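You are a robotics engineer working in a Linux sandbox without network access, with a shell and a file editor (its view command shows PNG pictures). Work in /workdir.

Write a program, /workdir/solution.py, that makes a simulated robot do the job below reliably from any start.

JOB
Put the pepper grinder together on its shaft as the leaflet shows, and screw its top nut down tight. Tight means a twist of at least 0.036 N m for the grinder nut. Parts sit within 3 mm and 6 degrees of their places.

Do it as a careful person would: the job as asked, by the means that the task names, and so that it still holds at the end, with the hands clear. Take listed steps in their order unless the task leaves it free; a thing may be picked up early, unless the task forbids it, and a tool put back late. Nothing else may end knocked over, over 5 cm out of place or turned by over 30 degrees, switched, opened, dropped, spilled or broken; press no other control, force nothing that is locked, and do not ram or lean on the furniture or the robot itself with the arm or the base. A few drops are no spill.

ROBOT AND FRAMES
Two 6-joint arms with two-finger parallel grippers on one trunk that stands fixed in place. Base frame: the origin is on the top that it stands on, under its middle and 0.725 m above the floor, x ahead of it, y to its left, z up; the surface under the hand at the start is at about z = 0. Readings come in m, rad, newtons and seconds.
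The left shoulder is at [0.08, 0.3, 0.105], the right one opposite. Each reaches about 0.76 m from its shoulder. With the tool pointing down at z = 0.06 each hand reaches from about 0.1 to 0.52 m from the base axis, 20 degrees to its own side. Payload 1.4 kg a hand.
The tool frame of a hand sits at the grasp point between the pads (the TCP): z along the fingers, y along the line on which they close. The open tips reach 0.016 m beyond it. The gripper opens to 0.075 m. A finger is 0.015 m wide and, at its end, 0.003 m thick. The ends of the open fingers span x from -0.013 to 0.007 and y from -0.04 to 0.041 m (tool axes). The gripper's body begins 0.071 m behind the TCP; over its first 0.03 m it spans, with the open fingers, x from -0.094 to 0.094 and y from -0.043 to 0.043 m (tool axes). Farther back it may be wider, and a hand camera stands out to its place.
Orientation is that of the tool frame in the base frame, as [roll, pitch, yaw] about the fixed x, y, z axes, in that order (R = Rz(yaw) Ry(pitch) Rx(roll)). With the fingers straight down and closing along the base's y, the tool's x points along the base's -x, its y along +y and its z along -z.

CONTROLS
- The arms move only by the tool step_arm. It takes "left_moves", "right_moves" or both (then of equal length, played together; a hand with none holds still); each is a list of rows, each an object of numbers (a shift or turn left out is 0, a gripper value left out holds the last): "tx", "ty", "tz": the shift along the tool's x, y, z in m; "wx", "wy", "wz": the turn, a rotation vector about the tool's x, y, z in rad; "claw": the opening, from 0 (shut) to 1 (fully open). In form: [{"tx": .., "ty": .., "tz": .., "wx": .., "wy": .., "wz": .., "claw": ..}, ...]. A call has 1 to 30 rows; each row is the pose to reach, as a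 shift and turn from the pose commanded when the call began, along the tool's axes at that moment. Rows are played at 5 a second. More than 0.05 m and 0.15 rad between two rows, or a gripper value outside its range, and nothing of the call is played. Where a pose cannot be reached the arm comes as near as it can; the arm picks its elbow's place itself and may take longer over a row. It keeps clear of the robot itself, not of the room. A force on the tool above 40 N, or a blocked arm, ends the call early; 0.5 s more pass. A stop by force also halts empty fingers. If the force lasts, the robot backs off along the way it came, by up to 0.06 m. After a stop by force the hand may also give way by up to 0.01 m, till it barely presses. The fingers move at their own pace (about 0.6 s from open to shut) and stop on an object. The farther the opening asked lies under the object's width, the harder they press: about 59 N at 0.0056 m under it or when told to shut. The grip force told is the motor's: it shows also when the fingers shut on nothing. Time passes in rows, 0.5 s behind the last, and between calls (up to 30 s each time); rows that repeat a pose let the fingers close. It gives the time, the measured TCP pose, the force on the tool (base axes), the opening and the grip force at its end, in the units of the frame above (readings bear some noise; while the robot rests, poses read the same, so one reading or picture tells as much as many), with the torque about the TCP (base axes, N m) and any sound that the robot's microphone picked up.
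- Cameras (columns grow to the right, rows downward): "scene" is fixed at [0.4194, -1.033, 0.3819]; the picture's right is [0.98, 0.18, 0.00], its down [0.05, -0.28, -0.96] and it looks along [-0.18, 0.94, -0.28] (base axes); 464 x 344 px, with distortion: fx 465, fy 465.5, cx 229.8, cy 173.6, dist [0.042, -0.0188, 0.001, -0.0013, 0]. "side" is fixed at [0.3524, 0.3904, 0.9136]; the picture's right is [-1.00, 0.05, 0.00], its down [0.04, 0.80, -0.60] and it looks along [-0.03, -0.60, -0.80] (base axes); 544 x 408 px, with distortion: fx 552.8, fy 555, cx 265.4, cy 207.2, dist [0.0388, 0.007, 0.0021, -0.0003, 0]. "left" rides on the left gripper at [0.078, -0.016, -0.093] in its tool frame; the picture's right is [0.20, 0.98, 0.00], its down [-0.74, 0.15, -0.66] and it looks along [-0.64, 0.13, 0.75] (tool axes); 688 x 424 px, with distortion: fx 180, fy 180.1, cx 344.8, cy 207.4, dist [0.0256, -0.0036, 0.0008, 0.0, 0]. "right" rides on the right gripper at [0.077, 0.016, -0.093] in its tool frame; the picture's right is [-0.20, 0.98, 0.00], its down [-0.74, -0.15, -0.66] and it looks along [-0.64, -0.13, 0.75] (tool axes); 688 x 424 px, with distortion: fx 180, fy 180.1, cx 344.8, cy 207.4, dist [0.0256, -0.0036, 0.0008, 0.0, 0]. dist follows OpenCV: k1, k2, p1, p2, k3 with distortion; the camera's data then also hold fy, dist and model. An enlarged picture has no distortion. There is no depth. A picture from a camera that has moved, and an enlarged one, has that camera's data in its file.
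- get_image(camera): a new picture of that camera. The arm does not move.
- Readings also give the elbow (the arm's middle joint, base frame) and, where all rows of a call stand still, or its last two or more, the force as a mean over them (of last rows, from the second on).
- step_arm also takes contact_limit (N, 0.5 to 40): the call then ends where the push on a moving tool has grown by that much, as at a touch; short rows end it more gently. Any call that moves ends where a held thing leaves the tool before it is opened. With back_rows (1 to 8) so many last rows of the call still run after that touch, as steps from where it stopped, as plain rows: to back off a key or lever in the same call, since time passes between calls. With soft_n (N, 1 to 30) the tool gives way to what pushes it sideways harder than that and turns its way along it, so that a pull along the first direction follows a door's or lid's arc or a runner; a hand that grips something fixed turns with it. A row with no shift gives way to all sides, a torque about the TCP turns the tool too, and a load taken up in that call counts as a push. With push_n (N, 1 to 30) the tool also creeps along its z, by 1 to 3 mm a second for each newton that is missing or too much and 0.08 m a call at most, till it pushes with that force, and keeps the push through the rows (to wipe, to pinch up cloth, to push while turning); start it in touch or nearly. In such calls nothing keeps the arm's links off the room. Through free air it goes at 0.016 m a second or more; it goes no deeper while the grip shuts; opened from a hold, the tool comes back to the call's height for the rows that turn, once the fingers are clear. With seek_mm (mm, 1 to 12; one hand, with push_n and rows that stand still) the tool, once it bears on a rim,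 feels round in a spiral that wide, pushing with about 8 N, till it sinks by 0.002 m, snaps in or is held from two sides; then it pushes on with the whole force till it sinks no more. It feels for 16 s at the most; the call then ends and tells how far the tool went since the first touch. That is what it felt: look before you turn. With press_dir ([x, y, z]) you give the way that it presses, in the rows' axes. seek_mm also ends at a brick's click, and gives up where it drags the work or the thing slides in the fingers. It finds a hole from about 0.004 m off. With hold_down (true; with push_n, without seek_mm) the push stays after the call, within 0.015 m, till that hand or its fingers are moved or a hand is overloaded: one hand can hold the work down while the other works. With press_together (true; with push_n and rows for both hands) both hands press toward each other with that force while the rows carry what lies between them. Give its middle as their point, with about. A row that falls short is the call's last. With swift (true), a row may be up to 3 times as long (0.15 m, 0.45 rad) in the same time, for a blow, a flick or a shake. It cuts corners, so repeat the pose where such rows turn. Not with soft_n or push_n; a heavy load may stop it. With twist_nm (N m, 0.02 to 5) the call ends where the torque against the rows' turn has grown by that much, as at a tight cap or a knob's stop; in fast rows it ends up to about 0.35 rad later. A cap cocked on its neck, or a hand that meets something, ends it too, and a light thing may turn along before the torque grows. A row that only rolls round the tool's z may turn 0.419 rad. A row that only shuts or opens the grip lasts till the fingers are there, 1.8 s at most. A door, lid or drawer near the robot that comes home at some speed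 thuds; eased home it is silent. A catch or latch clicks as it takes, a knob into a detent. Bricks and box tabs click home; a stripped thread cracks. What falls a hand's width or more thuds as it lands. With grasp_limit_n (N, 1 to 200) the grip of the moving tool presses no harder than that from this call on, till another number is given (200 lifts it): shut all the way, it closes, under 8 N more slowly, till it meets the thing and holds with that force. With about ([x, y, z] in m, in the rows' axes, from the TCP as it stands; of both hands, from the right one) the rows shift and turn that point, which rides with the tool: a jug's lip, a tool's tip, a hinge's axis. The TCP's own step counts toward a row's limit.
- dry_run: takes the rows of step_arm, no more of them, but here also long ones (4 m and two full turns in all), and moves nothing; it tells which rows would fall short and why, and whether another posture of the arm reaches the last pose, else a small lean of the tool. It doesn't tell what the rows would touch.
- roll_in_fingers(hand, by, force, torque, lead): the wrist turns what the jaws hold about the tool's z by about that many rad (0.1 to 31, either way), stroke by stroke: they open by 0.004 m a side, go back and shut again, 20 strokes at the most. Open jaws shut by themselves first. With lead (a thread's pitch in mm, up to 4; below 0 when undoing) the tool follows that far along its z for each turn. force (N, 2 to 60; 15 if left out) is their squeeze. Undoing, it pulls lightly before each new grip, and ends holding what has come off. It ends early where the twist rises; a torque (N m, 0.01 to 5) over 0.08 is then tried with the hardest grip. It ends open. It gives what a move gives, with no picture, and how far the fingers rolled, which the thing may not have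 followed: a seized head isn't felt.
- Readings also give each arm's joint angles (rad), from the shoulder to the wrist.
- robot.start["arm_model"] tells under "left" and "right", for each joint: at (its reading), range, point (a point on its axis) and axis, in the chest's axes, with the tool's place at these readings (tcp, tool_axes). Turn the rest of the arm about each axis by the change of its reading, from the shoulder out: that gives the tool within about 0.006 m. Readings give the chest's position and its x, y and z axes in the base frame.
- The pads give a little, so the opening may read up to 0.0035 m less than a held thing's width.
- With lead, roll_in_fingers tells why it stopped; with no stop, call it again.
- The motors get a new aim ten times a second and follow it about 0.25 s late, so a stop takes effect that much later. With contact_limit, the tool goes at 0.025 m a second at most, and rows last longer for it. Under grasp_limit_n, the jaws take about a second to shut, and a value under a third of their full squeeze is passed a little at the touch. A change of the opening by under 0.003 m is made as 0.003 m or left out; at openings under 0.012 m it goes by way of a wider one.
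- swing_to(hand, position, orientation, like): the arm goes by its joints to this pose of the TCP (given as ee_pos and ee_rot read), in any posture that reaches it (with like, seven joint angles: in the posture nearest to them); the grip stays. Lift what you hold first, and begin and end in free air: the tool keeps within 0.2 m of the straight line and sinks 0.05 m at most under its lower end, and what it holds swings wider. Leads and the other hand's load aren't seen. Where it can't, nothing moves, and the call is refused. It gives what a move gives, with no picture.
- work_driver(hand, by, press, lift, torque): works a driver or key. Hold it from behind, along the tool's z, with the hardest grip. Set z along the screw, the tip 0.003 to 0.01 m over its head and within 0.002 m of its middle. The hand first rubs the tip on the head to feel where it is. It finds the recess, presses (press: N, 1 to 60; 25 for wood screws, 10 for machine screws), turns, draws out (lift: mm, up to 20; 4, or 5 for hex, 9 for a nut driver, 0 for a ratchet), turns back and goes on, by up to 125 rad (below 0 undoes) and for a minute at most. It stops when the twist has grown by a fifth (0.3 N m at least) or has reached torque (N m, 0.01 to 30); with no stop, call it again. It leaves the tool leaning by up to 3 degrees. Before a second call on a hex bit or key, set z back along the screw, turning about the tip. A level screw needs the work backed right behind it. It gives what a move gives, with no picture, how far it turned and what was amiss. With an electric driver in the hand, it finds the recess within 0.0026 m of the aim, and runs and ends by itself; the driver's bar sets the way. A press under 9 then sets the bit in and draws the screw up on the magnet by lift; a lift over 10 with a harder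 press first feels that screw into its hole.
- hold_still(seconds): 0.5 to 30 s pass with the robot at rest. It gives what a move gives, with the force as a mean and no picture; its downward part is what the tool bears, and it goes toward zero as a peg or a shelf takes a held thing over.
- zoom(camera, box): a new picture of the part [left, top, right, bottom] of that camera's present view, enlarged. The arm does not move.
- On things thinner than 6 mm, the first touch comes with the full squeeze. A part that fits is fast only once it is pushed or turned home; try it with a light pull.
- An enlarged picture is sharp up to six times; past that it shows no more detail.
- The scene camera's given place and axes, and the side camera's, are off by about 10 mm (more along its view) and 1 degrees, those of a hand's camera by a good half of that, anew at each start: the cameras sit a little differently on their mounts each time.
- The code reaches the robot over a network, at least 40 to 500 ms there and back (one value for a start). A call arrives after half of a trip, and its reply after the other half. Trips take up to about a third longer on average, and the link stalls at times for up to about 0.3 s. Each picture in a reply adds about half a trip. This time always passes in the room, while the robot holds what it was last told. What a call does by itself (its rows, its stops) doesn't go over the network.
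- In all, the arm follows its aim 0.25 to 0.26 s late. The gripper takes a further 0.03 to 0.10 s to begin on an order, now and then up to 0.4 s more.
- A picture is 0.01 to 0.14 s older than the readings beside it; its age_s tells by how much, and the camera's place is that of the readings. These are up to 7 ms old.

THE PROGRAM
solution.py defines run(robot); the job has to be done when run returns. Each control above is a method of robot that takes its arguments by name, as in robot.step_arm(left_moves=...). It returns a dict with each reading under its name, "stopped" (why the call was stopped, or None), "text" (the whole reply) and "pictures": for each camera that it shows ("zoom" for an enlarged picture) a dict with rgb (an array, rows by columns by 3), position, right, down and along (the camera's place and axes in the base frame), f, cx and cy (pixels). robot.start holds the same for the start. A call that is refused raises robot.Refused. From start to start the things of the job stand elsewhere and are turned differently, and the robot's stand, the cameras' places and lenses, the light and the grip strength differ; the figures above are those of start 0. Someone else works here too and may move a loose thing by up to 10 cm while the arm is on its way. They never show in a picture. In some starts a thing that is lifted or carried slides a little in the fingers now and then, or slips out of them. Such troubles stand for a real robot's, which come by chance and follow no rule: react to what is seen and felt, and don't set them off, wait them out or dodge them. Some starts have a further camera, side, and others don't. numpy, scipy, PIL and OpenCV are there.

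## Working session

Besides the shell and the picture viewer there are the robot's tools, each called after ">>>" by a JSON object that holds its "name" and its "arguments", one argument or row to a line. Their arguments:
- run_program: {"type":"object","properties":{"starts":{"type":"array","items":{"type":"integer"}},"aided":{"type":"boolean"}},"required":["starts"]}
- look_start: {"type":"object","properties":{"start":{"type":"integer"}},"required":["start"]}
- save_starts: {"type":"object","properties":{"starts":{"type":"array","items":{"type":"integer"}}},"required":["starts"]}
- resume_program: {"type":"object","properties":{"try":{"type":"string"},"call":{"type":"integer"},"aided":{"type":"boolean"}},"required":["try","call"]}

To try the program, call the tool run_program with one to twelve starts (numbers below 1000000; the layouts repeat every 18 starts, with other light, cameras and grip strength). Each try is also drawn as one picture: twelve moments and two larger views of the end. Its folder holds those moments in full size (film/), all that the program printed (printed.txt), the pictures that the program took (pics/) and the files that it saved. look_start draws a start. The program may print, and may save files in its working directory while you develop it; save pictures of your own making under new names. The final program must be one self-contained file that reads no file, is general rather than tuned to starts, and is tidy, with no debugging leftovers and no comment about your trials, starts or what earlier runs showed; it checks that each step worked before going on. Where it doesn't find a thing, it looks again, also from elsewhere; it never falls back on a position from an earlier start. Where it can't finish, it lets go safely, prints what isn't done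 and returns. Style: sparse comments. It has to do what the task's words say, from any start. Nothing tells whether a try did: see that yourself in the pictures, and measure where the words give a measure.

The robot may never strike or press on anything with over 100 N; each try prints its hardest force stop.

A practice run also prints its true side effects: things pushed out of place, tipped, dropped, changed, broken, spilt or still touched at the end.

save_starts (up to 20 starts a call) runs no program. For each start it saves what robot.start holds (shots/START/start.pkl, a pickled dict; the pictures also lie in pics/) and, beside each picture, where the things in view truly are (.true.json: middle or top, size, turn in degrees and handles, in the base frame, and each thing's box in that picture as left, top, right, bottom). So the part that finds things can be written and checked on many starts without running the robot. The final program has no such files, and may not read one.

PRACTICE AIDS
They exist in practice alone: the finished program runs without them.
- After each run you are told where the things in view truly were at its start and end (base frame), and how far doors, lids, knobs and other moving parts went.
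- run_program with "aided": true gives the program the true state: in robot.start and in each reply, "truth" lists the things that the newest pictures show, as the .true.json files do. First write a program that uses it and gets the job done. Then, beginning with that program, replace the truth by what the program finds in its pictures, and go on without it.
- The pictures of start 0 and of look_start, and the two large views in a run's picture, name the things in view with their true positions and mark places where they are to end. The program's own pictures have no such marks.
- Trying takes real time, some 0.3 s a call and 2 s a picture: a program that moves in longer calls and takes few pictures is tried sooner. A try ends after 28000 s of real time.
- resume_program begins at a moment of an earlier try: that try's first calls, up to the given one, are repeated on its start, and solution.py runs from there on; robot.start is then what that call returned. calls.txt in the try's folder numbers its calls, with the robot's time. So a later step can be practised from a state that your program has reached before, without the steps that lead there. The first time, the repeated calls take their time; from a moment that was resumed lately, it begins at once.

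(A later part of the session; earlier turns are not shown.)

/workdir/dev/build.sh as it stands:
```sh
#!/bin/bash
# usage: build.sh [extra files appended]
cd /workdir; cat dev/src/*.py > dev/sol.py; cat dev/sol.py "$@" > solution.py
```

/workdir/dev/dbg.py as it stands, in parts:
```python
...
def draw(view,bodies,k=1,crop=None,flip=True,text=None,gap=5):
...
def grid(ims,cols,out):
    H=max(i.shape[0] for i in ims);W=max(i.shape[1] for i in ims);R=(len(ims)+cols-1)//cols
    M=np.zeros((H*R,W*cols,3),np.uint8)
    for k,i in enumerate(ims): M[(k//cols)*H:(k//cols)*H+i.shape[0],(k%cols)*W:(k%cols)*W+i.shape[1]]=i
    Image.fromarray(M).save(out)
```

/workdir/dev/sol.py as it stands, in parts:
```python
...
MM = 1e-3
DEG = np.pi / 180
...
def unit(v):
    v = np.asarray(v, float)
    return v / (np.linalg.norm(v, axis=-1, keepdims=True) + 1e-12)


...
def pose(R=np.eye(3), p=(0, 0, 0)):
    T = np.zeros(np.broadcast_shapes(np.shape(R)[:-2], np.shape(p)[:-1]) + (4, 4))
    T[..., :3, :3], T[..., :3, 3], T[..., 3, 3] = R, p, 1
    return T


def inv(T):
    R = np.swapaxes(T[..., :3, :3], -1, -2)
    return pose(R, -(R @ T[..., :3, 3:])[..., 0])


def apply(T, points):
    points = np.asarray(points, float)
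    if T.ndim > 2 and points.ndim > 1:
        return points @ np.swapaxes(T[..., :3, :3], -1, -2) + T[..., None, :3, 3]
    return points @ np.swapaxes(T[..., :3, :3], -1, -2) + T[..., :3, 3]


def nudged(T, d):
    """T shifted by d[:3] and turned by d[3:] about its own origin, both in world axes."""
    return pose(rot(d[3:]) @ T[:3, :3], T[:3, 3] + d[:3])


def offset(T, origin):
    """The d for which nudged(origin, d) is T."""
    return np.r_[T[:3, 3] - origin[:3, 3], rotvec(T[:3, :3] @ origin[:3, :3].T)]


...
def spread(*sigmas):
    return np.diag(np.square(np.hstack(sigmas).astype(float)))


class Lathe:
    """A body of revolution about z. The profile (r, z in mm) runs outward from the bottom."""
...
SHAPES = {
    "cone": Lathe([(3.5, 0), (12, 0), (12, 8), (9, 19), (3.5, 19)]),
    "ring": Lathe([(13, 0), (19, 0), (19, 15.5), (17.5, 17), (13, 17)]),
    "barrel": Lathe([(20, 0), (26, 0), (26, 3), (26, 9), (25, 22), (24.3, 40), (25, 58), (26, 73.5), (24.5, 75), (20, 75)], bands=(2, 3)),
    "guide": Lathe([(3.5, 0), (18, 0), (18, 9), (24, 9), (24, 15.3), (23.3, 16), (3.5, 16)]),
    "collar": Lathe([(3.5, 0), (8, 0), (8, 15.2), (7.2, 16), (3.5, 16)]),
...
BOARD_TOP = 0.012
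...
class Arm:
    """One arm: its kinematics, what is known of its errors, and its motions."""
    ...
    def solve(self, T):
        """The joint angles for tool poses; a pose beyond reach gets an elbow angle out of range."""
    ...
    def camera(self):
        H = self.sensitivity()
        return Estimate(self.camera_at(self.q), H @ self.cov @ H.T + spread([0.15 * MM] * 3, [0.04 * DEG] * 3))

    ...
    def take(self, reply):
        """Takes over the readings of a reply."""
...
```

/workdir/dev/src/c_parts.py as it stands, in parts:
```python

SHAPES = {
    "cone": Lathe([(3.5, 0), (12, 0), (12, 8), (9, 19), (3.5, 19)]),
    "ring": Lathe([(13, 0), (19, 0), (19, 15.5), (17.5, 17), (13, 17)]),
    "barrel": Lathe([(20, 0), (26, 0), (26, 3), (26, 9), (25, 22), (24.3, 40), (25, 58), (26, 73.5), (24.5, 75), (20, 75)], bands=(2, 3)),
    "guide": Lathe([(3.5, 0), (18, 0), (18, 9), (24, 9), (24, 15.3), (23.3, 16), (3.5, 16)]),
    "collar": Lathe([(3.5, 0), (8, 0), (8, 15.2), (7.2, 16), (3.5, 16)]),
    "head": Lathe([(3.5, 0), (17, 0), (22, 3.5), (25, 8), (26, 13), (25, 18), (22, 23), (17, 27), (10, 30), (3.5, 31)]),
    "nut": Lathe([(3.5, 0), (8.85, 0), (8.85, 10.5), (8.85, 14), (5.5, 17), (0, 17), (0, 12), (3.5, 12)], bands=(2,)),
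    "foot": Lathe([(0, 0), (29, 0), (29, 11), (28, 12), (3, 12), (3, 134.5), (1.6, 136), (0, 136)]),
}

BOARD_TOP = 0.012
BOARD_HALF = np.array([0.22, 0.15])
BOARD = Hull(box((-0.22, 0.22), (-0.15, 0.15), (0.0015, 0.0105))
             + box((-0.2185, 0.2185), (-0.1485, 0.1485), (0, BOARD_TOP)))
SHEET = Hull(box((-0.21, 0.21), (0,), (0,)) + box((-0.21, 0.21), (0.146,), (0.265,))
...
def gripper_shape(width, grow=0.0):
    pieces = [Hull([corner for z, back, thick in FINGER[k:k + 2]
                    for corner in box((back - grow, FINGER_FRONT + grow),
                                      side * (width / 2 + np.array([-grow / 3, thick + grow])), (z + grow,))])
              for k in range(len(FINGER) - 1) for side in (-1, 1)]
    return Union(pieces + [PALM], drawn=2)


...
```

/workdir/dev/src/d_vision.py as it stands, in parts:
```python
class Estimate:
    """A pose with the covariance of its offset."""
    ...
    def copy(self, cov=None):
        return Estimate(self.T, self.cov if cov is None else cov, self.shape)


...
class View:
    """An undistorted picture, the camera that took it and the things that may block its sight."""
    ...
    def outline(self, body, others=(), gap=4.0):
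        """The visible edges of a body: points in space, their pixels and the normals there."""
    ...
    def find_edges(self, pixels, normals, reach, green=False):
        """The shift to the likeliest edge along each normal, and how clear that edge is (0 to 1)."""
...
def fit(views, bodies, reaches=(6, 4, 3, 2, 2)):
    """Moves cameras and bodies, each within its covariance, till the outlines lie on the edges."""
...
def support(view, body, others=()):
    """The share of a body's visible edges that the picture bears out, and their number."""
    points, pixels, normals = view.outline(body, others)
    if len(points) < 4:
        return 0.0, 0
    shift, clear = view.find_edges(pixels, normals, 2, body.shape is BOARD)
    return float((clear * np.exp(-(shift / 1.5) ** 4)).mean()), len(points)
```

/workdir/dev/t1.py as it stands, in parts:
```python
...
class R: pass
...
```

View /workdir/dev/m.png

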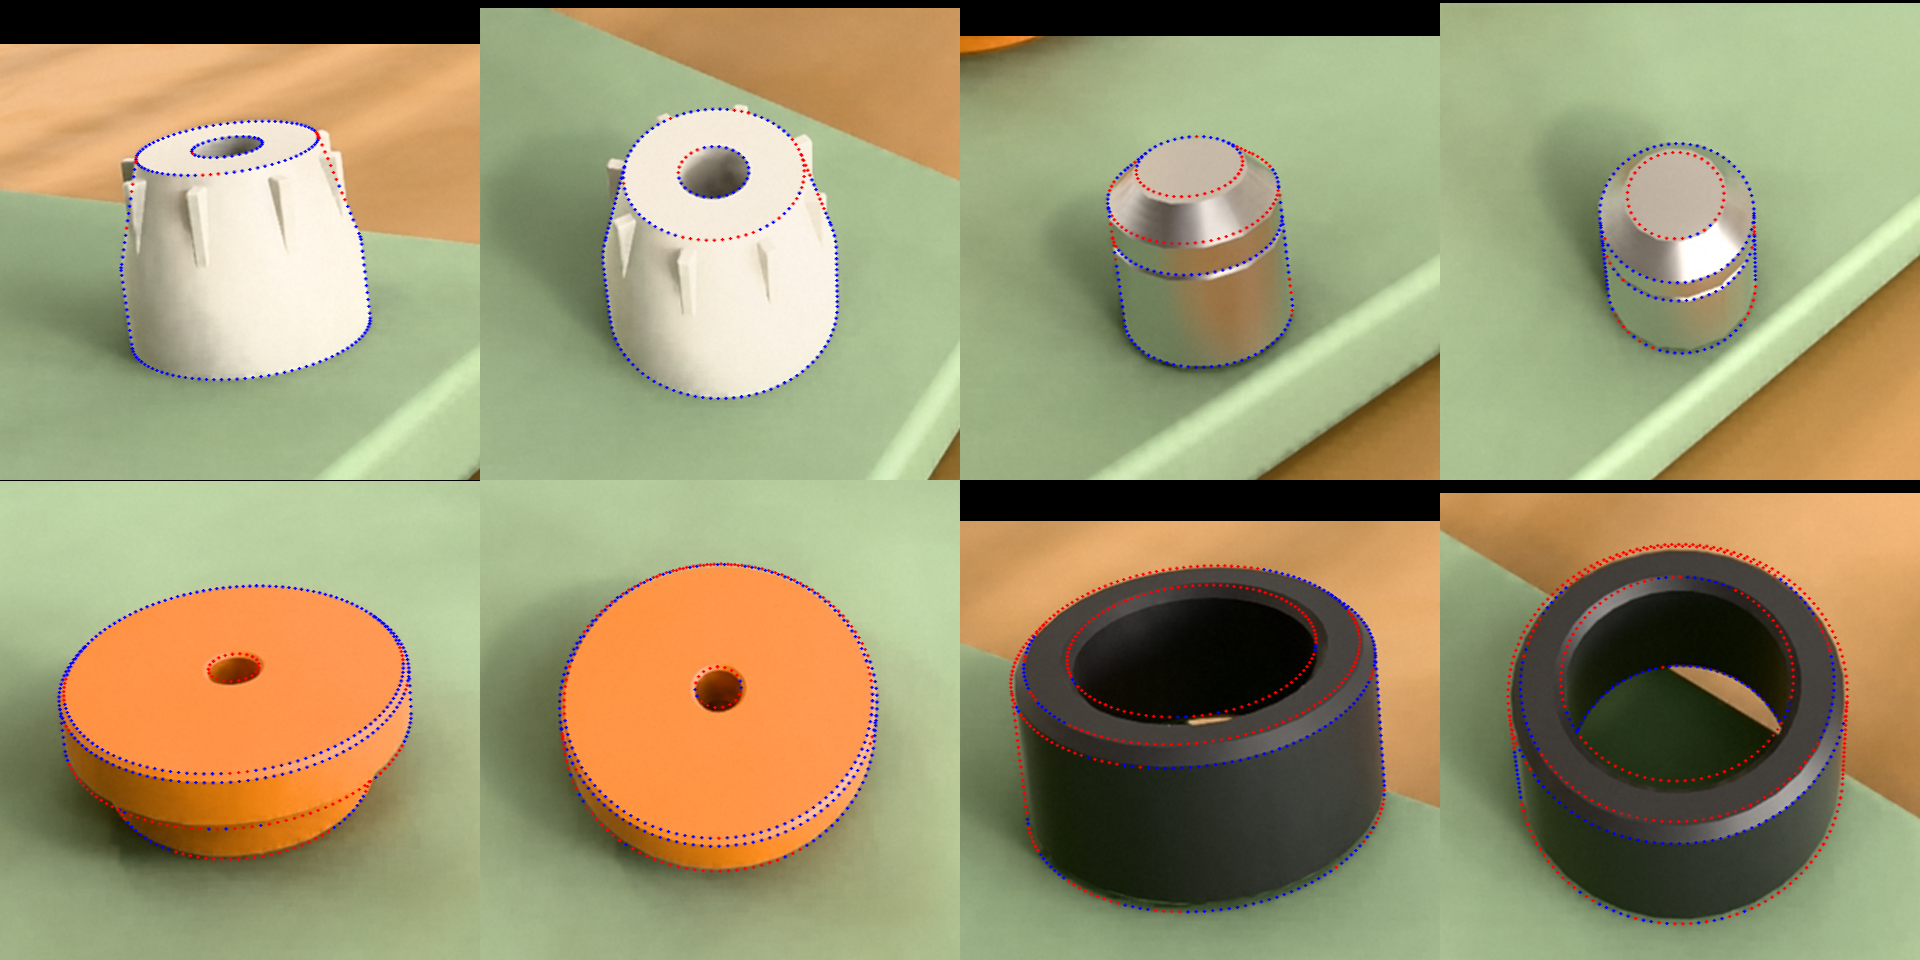

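View /workdir/dev/m2.png

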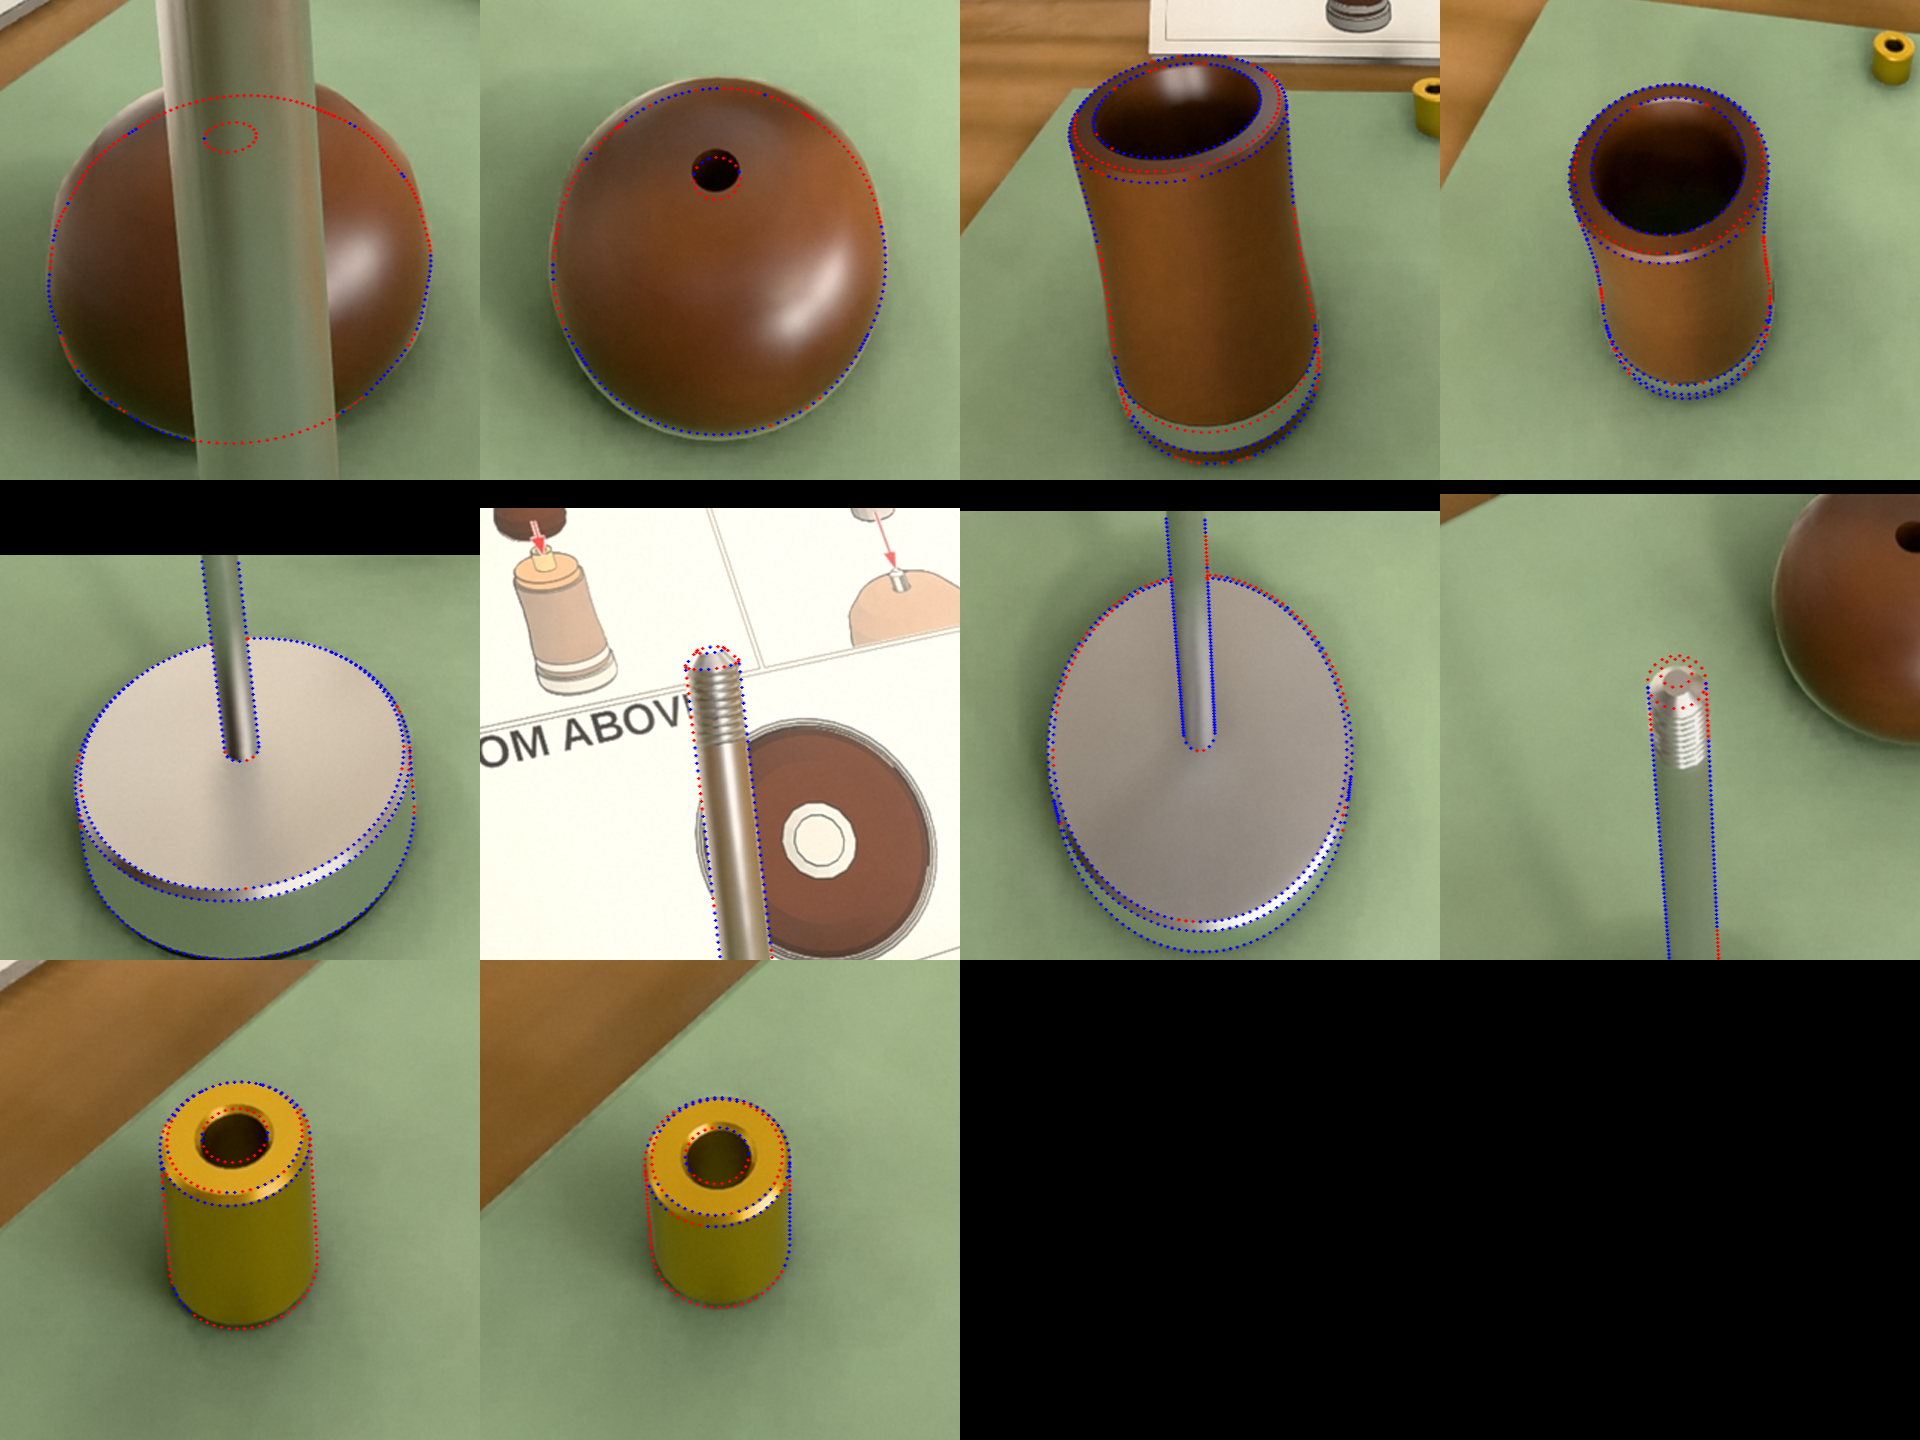

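```bash
cd /workdir; cat > dev/prof.py <<'EOF'
from t1 import *
def head_prof(p):
    zs=[0,.06,.16,.3,.45,.6,.73,.84,.92,.97]
    return [(p['rh'],0)]+[(p['r%d'%k],z*p['H']) for k,z in enumerate(zs)]+[(p['rh'],p['H'])]
PAR={
'cone':(dict(R=12,H=19,z1=8,rt=9,rh=3.5,rm=10.6),lambda p:[(p['rh'],0),(p['R'],0),(p['R'],p['z1']),(p['rt'],p['H']),(p['rh'],p['H'])],(),'R'),
'ring':(dict(R=19,H=17,c=1.2,ri=12.8,ci=1.2,cb=1.),lambda p:[(p['ri']+p['ci'],0),(p['R']-p['cb'],0),(p['R'],p['cb']),(p['R'],p['H']-p['c']),(p['R']-p['c'],p['H']),(p['ri']+p['ci'],p['H']),(p['ri'],p['H']-p['ci']),(p['ri'],p['ci'])],(),'R'),
'barrel':(dict(R=26,Rb=26,H=75,b0=3,b1=10,r1=25,r2=24,r3=24.5,r4=25.5,c=1.2,ri=20,r0=25.8),lambda p:[(p['ri'],0),(p['Rb']-1,0),(p['Rb'],p['b0']),(p['r0'],p['b1']),(p['r1'],22),(p['r2'],38),(p['r3'],52),(p['r4'],64),(p['R'],p['H']-p['c']),(p['R']-p['c'],p['H']),(p['ri'],p['H'])],(2,3),'R'),
'guide':(dict(R=24,H=16,rb=18,zf=9,c=.7,rh=3.5,ci=.7),lambda p:[(p['rh'],0),(p['rb'],0),(p['rb'],p['zf']),(p['R'],p['zf']),(p['R'],p['H']-p['c']),(p['R']-p['c'],p['H']),(p['rh']+p['ci'],p['H']),(p['rh'],p['H']-p['ci'])],(),'R'),
'collar':(dict(R=8,H=16,c=.7,rh=3.5,ci=.7,cb=.7),lambda p:[(p['rh']+p['ci'],0),(p['R']-p['cb'],0),(p['R'],p['cb']),(p['R'],p['H']-p['c']),(p['R']-p['c'],p['H']),(p['rh']+p['ci'],p['H']),(p['rh'],p['H']-p['ci']),(p['rh'],p['ci'])],(),'R'),
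'head':(dict(H=31,rh=3.5,**{'r%d'%k:r for k,r in enumerate([21,23,25,26,26,24.6,22,18.5,14,9.5])}),head_prof,(),'H'),
'nut':(dict(R=8.85,H=17,g=10,z1=13.8,rt=5.2),lambda p:[(3.5,0),(p['R'],0),(p['R'],p['g']),(p['R'],p['z1']),(p['rt'],p['H']),(0,p['H']),(0,12),(3.5,12)],(2,),'R'),
'foot':(dict(R=29,h=12,c=1,rs=3,H=136,rt=1.6,ct=1.5,cb=1),lambda p:[(0,0),(p['R']-p['cb'],0),(p['R'],p['cb']),(p['R'],p['h']-p['c']),(p['R']-p['c'],p['h']),(p['rs'],p['h']),(p['rs'],p['H']-p['ct']),(p['rt'],p['H']),(0,p['H'])],(),'R'),
}
def fitprof(n,items,sig=.7,reaches=(8,6,4,3,2,2,2),par=None,fixed=None,sig_of={}):
    """items: (view, Estimate with prior cov (origin = base), others)"""
    p,fn,bands,fx=par or PAR[n]; p=dict(p); fx=fixed or [fx]; keys=[k for k in p if k not in fx]; p0=dict(p); K=len(keys)
    org=[b.T.copy() for v,b,o in items]
    for reach in reaches:
        S=Lathe(fn(p),bands); base=np.array(fn(p),float)
        dP=np.array([(np.array(fn({**p,k:p[k]+1e-3}),float)-base)/1e-3*MM for k in keys])
        N=K+6*len(items); A=np.zeros((N,N)); g=np.zeros(N); Js=[];rs=[];ws=[]
        sg=np.array([sig_of.get(k,sig) for k in keys])
        A[:K,:K]=np.diag(1/sg**2); g[:K]=np.array([p0[k]-p[k] for k in keys])/sg**2
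        for m,(v,b,oth) in enumerate(items):
            sl=slice(K+6*m,K+6*m+6); Pi=np.linalg.inv(b.cov); A[sl,sl]=Pi; g[sl]=Pi@offset(org[m],b.T)
            e=Estimate(b.T@pose(p=[0,0,S.height/2]),None,S); P,u,nn=v.outline(e,oth,gap=3); idx=S.debug[v.debug]
            if len(P)<5: continue
            s,c=v.find_edges(u,nn,reach); loc=apply(inv(v.camera.T),P); sl_=nn*v.f/loc[:,2:]; sl_=np.c_[sl_,-(sl_*loc[:,:2]).sum(1)/loc[:,2]]@v.camera.T[:3,:3].T
            J=np.zeros((len(P),N)); J[:,sl]=np.c_[sl_,np.cross(P-b.at,sl_)]
            l=apply(inv(b.T),P); rad=unit(l*[1,1,0])@b.T[:3,:3].T; i0=idx.astype(int); fr=(idx-i0)[None,:,None]
            d=dP[:,i0]*(1-fr)+dP[:,(i0+1)%len(base)]*fr
            J[:,:K]=(d[...,0]*(sl_*rad).sum(1)+d[...,1]*(sl_@b.axis)).T
            Js.append(J);rs.append(s);ws.append(c**2*min(1,100/len(P))/.4**2)
        J=np.vstack(Js);r=np.hstack(rs);w=np.hstack(ws);st=np.zeros(N)
        for wd in np.geomspace(reach,max(reach/4,.6),5):
            ww=w/(1+((r-J@st)/wd)**2)**2; I=A+(J.T*ww)@J; st=np.linalg.solve(I,g+J.T@(ww*r))
        for k,x in zip(keys,st): p[k]+=x
        for m,(v,b,o) in enumerate(items): b.T=nudged(b.T,st[K+6*m:K+6*m+6])
    sd=np.sqrt(np.diag(np.linalg.inv(I)))[:K]
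    print(n,' '.join('%s=%.2f(%.2f)'%(k,p[k],s) for k,s in zip(keys,sd))); print('   ',[tuple(round(float(x),2) for x in v) for v in fn(p)])
    return Lathe(fn(p),bands)
N={'cone':'grinding cone','ring':'grinding ring','barrel':'grinder barrel','guide':'shaft guide','collar':'drive collar','head':'grinder head','nut':'grinder nut','foot':'grinder foot'}
if __name__=='__main__':
    D=pickle.load(open('dev/sets.pkl','rb')); ims=[]
    for n,v in D['sets'].items():
        t=D['truth'][N[n]]; items=[]
        for p,T,cov,l in v:
            vw=View(p,Estimate(T)); S=SHAPES[n]
            b=Estimate(pose(p=t['centre'][:2]+[BOARD_TOP+S.height/2]),spread([.003,.003,1e-3],[3e-3]*3),S); fit([vw],[b],(20,12,8,5))
            oth=[Estimate(pose(p=[.3322,-.1632,.08]),None,SHAPES['foot'])] if n=='head' else []
            items.append((vw,Estimate(b.T@pose(p=[0,0,-S.height/2]),spread([.003,.003,2e-3],[4e-3]*3)),oth))
        S=fitprof(n,items)
        for vw,b,o in items:
            e=Estimate(b.T@pose(p=[0,0,S.height/2]),None,S); print('     ',b.at*1e3,support(vw,e))
            ims.append(dbg.draw(vw,[e],k=1.5,crop=(e.at if n!='foot' else e.at+[0,0,-.05 if len(ims)%2==0 else .06],240),gap=8))
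    dbg.grid(ims[:8],4,'dev/m.png'); dbg.grid(ims[8:],4,'dev/m2.png')
EOF
python dev/prof.py
```

```text
cone H=18.89(0.04) z1=7.92(0.13) rt=8.98(0.03) rh=3.53(0.02) rm=10.60(0.70)
    [(3.53, 0.0), (12.0, 0.0), (12.0, 7.92), (8.98, 18.89), (3.53, 18.89)]
      [ 369.758 -392.497   12.777] (0.7109014475336674, 261)
      [ 370.2   -392.249   12.188] (0.6720907971205413, 262)
nut H=16.39(0.07) g=9.69(0.05) z1=13.33(0.06) rt=5.90(0.02)
    [(3.5, 0.0), (8.85, 0.0), (8.85, 9.69), (8.85, 13.33), (5.9, 16.39), (0.0, 16.39), (0.0, 12.0), (3.5, 12.0)]
      [ 280.041 -320.246   12.362] (0.6796984849759959, 264)
      [ 279.992 -320.072   12.318] (0.6711648289579053, 246)
guide H=15.00(0.11) rb=18.77(0.10) zf=8.54(0.11) c=0.66(0.02) rh=3.51(0.04) ci=0.67(0.04)
    [(3.51, 0.0), (18.77, 0.0), (18.77, 8.54), (24.0, 8.54), (24.0, 14.34), (23.34, 15.0), (4.18, 15.0), (3.51, 14.33)]
      [ 355.739 -277.933   12.683] (0.8139668662620506, 494)
      [ 356.111 -278.707   11.71 ] (0.8289620234502537, 452)
ring H=17.06(0.06) c=1.26(0.02) ri=12.85(0.02) ci=1.24(0.02) cb=1.04(0.07)
    [(14.09, 0.0), (17.96, 0.0), (19.0, 1.04), (19.0, 15.8), (17.74, 17.06), (14.09, 17.06), (12.85, 15.81), (12.85, 1.24)]
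      [ 519.915 -273.103   10.736] (0.6962582750965839, 738)
      [ 520.242 -273.105    8.295] (0.7401693781737297, 737)
head rh=3.36(0.04) r0=21.00(0.70) r1=23.91(0.20) r2=25.10(0.18) r3=25.85(0.16) r4=25.47(0.14) r5=24.66(0.14) r6=22.16(0.15) r7=19.42(0.18) r8=14.00(0.70) r9=9.50(0.70)
    [(3.36, 0.0), (21.0, 0.0), (23.91, 1.86), (25.1, 4.96), (25.85, 9.3), (25.47, 13.95), (24.66, 18.6), (22.16, 22.63), (19.42, 26.04), (14.0, 28.52), (9.5, 30.07), (3.36, 31.0)]
      [ 433.433 -180.41    15.598] (0.3695134700706818, 264)
      [ 434.652 -181.233   16.624] (0.743842125637488, 237)
barrel Rb=26.34(0.16) H=74.64(0.29) b0=3.88(0.14) b1=11.73(0.25) r1=25.91(0.12) r2=24.79(0.11) r3=24.86(0.10) r4=25.51(0.11) c=1.06(0.05) ri=19.97(0.05) r0=26.64(0.10)
    [(19.97, 0.0), (25.34, 0.0), (26.34, 3.88), (26.64, 11.73), (25.91, 22.0), (24.79, 38.0), (24.86, 52.0), (25.51, 64.0), (26.0, 73.59), (24.94, 74.64), (19.97, 74.64)]
      [253.058 -77.18   12.301] (0.7653503555482023, 497)
      [253.466 -76.303  11.542] (0.7629828155825388, 444)
foot h=12.51(0.42) c=1.02(0.02) rs=2.95(0.02) H=135.80(0.53) rt=1.40(0.07) ct=1.52(0.09) cb=0.91(0.42)
    [(0.0, 0.0), (28.09, 0.0), (29.0, 0.91), (29.0, 11.49), (27.98, 12.51), (2.95, 12.51), (2.95, 134.28), (1.4, 135.8), (0.0, 135.8)]
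      [ 332.325 -162.753   12.768] (0.7930421052610429, 509)
      [ 332.202 -162.725   11.033] (0.6506534813180785, 193)
      [ 332.231 -163.321   12.026] (0.6660084701889262, 609)
      [ 332.323 -163.318   11.903] (0.5924149487854999, 472)
collar H=16.18(0.47) c=0.59(0.02) rh=3.63(0.02) ci=0.66(0.02) cb=0.34(0.47)
    [(4.28, 0.0), (7.66, 0.0), (8.0, 0.34), (8.0, 15.59), (7.41, 16.18), (4.28, 16.18), (3.63, 15.53), (3.63, 0.66)]
      [376.612 -42.947   9.047] (0.7706195842023459, 297)
      [377.11  -44.053   8.038] (0.7124442510006763, 289)
```

```bash
cd /workdir; sed -i "s/spread(\[.003,.003,2e-3\],\[4e-3\]\*3)),oth))/spread([.003,.003,5e-4],[4e-3]*3)),oth)); items[-1][1].T[2,3]=.012/; s/S=fitprof(n,items)/S=fitprof(n,items,fixed=['R'] if n in('foot','cone','nut','guide') else ['none'],reaches=(12,10,8,6,4,3,2,2,2))/" dev/prof.py; python dev/prof.py
```

```text
cone H=18.90(0.04) z1=7.95(0.12) rt=8.99(0.02) rh=3.54(0.02) rm=10.60(0.70)
    [(3.54, 0.0), (12.0, 0.0), (12.0, 7.95), (8.99, 18.9), (3.54, 18.9)]
      [ 369.842 -392.508   12.737] (0.7098523064954492, 261)
      [ 370.248 -392.256   12.122] (0.6717088938809717, 260)
nut H=16.41(0.06) g=10.45(0.05) z1=13.35(0.06) rt=5.91(0.02)
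    [(3.5, 0.0), (8.85, 0.0), (8.85, 10.45), (8.85, 13.35), (5.91, 16.41), (0.0, 16.41), (0.0, 12.0), (3.5, 12.0)]
      [ 280.148 -320.227   12.27 ] (0.6803685686852947, 264)
      [ 280.275 -320.006   11.9  ] (0.6725529774307064, 246)
guide H=15.01(0.11) rb=18.76(0.10) zf=8.55(0.11) c=0.66(0.02) rh=3.51(0.04) ci=0.67(0.04)
    [(3.51, 0.0), (18.76, 0.0), (18.76, 8.55), (24.0, 8.55), (24.0, 14.35), (23.34, 15.01), (4.18, 15.01), (3.51, 14.34)]
      [ 355.786 -277.945   12.642] (0.8111336402858912, 496)
      [ 356.078 -278.696   11.741] (0.8287939153142743, 452)
ring R=18.66(0.05) H=16.77(0.07) c=1.24(0.02) ri=12.62(0.04) ci=1.22(0.02) cb=1.03(0.07)
    [(13.84, 0.0), (17.63, 0.0), (18.66, 1.03), (18.66, 15.53), (17.42, 16.77), (13.84, 16.77), (12.62, 15.55), (12.62, 1.22)]
      [ 517.256 -272.844   12.562] (0.6962430928361568, 738)
      [ 518.198 -272.815   11.537] (0.7413123353890325, 737)
head H=33.45(0.25) rh=3.39(0.04) r0=21.00(0.70) r1=23.68(0.14) r2=24.33(0.12) r3=25.68(0.09) r4=26.15(0.07) r5=25.23(0.07) r6=22.98(0.09) r7=19.98(0.14) r8=14.00(0.70) r9=9.50(0.70)
    [(3.39, 0.0), (21.0, 0.0), (23.68, 2.01), (24.33, 5.35), (25.68, 10.04), (26.15, 15.05), (25.23, 20.07), (22.98, 24.42), (19.98, 28.1), (14.0, 30.77), (9.5, 32.45), (3.39, 33.45)]
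      [ 435.749 -180.871   11.647] (0.3593837822497145, 270)
      [ 435.49  -181.197   12.716] (0.653377541158572, 238)
barrel R=25.03(0.07) Rb=26.26(0.17) H=74.66(0.22) b0=3.87(0.14) b1=11.76(0.25) r1=25.88(0.12) r2=24.77(0.11) r3=24.83(0.10) r4=25.58(0.11) c=0.03(0.04) ri=20.00(0.06) r0=26.59(0.11)
    [(20.0, 0.0), (25.26, 0.0), (26.26, 3.87), (26.59, 11.76), (25.88, 22.0), (24.77, 38.0), (24.83, 52.0), (25.58, 64.0), (25.03, 74.63), (25.0, 74.66), (20.0, 74.66)]
      [252.993 -77.278  12.313] (0.7645328047435487, 497)
      [253.366 -76.521  11.896] (0.7290916848903046, 448)
foot h=12.70(0.28) c=1.02(0.02) rs=2.94(0.01) H=135.40(0.40) rt=1.41(0.07) ct=1.48(0.09) cb=1.09(0.29)
    [(0.0, 0.0), (27.91, 0.0), (29.0, 1.09), (29.0, 11.68), (27.98, 12.7), (2.94, 12.7), (2.94, 133.92), (1.41, 135.4), (0.0, 135.4)]
      [ 332.39  -162.727   12.513] (0.7952109247241529, 509)
      [ 331.527 -162.972   11.611] (0.6461599548656316, 191)
      [ 332.221 -163.325   11.88 ] (0.6662559446444457, 609)
      [ 332.139 -163.364   12.091] (0.5896615485055471, 470)
collar R=7.82(0.03) H=16.03(0.46) c=0.57(0.02) rh=3.55(0.02) ci=0.64(0.02) cb=0.50(0.51)
    [(4.19, 0.0), (7.33, 0.0), (7.82, 0.5), (7.82, 15.46), (7.25, 16.03), (4.19, 16.03), (3.55, 15.39), (3.55, 0.64)]
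      [373.509 -43.1    12.169] (0.7731195728678676, 295)
      [374.639 -44.032  11.744] (0.712573872635402, 289)
```

View /workdir/dev/m2.png

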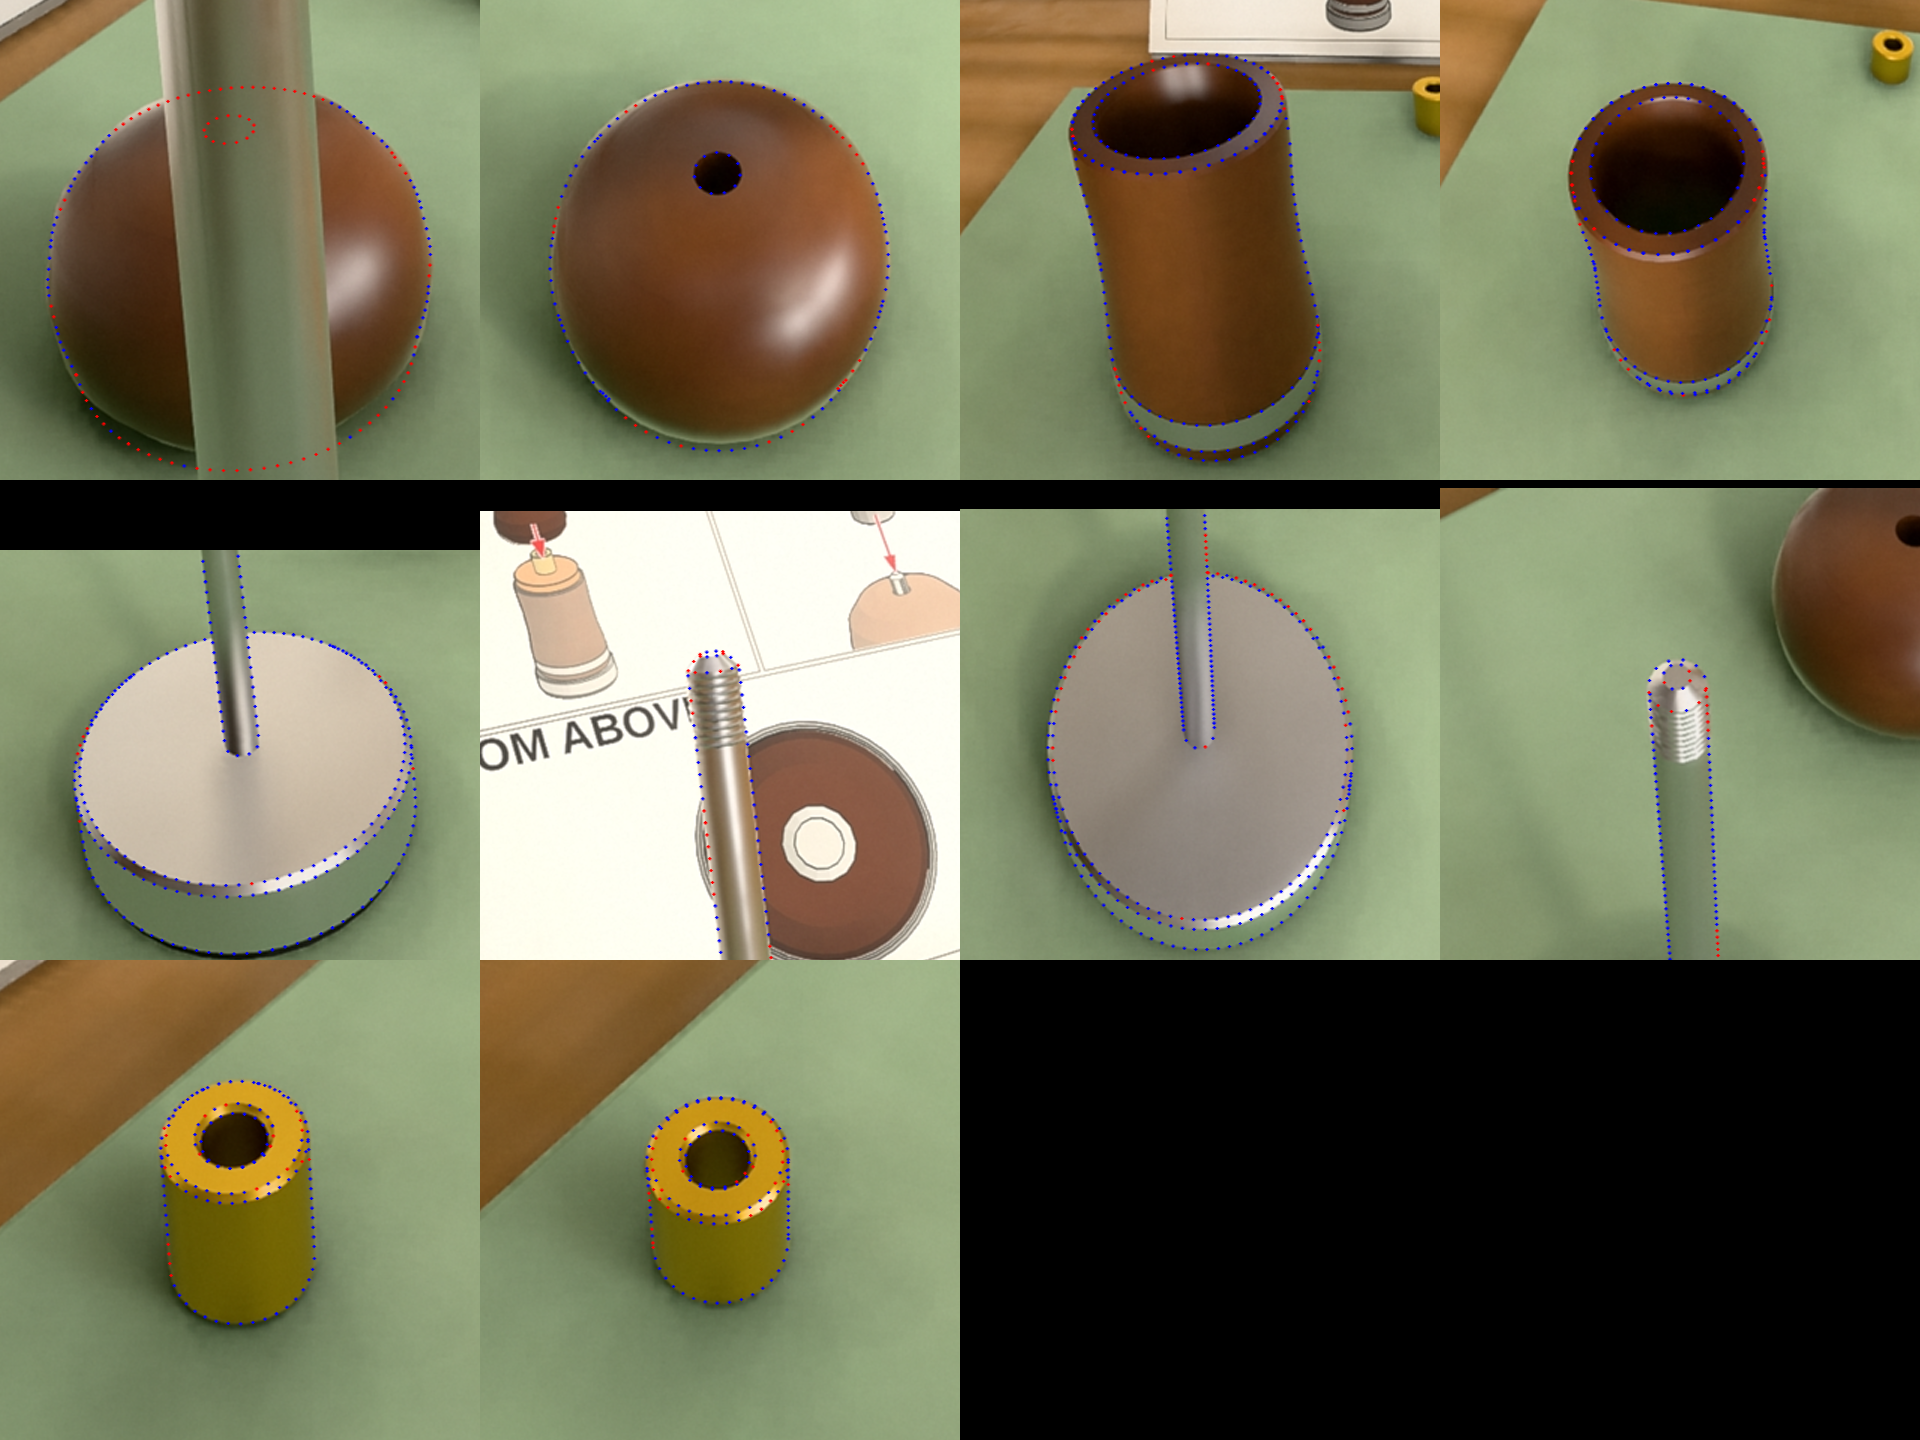

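```bash
cd /workdir; python - <<'EOF'
p='dev/src/c_parts.py'; s=open(p).read()
a=s.index('SHAPES = {'); b=s.index('BOARD_TOP =')
s=s[:a]+'''SHAPES = {
    "cone": Lathe([(3.54, 0), (12, 0), (12, 8), (9, 18.9), (3.54, 18.9)]),
    "ring": Lathe([(13.85, 0), (17.6, 0), (18.66, 1.05), (18.66, 15.55), (17.42, 16.8), (13.85, 16.8),
                   (12.62, 15.55), (12.62, 1.2)]),
    "barrel": Lathe([(20, 0), (25.3, 0), (26.2, 3.9), (26.4, 11.7), (25.8, 22), (24.8, 38), (24.8, 52), (25.5, 64),
                     (26, 73.7), (24.95, 74.8), (20, 74.8)], bands=(2, 3)),
    "guide": Lathe([(3.52, 0), (18.8, 0), (18.8, 9.2), (24, 9.2), (24, 15), (23.34, 15.66), (4.18, 15.66), (3.52, 15)]),
    "collar": Lathe([(4.19, 0), (7.25, 0), (7.82, 0.57), (7.82, 15.43), (7.25, 16), (4.19, 16), (3.55, 15.36), (3.55, 0.64)]),
    "head": Lathe([(3.4, 0), (20, 0), (23.5, 2), (25.3, 5.5), (26.1, 10), (26.1, 14), (25.1, 18.6), (22.7, 22.8),
                   (19.6, 26.2), (14, 29.3), (9.5, 30.6), (3.4, 31.2)]),
    "nut": Lathe([(3.5, 0), (8.85, 0), (8.85, 10.1), (8.85, 13.35), (5.9, 16.4), (0, 16.4), (0, 12), (3.5, 12)], bands=(2,)),
    "foot": Lathe([(0, 0), (28, 0), (29, 1), (29, 11.3), (28, 12.3), (2.95, 12.3), (2.95, 134.2), (1.4, 135.7), (0, 135.7)]),
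}

'''+s[b:]
open(p,'w').write(s)
EOF
dev/build.sh dev/kin.py dev/xlib.py dev/exp3.py
cat > dev/t5.py <<'EOF'
from t1 import *
ims=[]
for st in (0,18,36):
    D=pickle.load(open(f'runs/006_start{st}/data.pkl','rb')); r=R(); r.start=D['start']
    for e in D['pics']:
        if e['pic']['rgb'].shape[0]!=424: print(st,e['tag'],e['cam'],e['pic']['f'],e['read']['right_width'],e['read']['left_width'])
        if e['pic']['rgb'].shape[0]!=424 and e['cam'] in('left','right'):
            a=Arm(r,e['cam']); a.take(e['read']); v=View(e['pic'],Estimate(a.mount,spread([.004]*3,[.4*DEG]*3)))
            G=Estimate(np.eye(4),None,gripper_shape(a.width)); fit([v],[G],(40,30,20,12,8,5,3)); print(offset(v.camera.T,a.mount)*[1e3,1e3,1e3,57,57,57],support(v,G))
            ims.append(dbg.draw(v,[G]))
dbg.grid(ims[:9],3,'dev/m.png')
EOF
python dev/t5.py
```

```text
0 sideview scene 1394.3 0.0749 0.0749
0 sideview6 scene 2807.8 0.0749 0.0749
0 own_open right 539.2 0.0749 0.0749
[ 0.481 -1.381  0.808 -0.371  0.997 -0.375] (0.8104138079748673, 166)
0 own_15 right 715.7 0.0149 0.0749
[ 0.684 -2.083  2.95  -0.317  0.381 -0.755] (0.6408779885772427, 200)
0 own_shut right 1082.1 0.0 0.0749
[ 3.97  -1.799  2.764 -1.172  0.337  0.051] (0.4826986531226306, 196)
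0 backview scene 1394.3 0.0749 0.0749
0 backview6 scene 2769.6 0.0749 0.0749
0 backview6_15 scene 2769.6 0.0152 0.0749
18 sideview scene 1145.1 0.075 0.075
18 sideview6 scene 2275.5 0.075 0.075
18 own_open right 538.9 0.075 0.075
[-6.404 -4.141 -1.287  0.192  0.839 -0.518] (0.7998587085974925, 170)
18 own_15 right 715.7 0.0151 0.075
[-10.029  -7.779  32.727   1.246   0.455  -1.592] (0.20351700836047706, 266)
18 own_shut right 1067.5 0.0 0.075
[-1.392  0.228  1.584  1.544  0.388 -0.001] (0.3807554619364171, 195)
18 backview scene 1145.1 0.0749 0.075
18 backview6 scene 2269.9 0.0749 0.075
18 backview6_15 scene 2269.9 0.0146 0.075
36 sideview scene 1395.7 0.0749 0.0749
36 sideview6 scene 2772.5 0.0749 0.0749
36 own_open right 538.9 0.0749 0.0749
[-4.447 -2.023  5.145  0.336  0.848 -0.146] (0.814358223225586, 179)
36 own_15 right 715.7 0.0148 0.0749
[-4.73  -2.57   5.819  0.131  0.666 -0.333] (0.7051993443058071, 211)
36 own_shut right 1067.5 0.0 0.0749
[ 2.236 -1.821  1.789 -0.486  0.138  0.037] (0.5088962685902697, 196)
36 backview scene 1395.7 0.0749 0.0749
36 backview6 scene 2792.9 0.0749 0.0749
36 backview6_15 scene 2792.9 0.0156 0.0749
```

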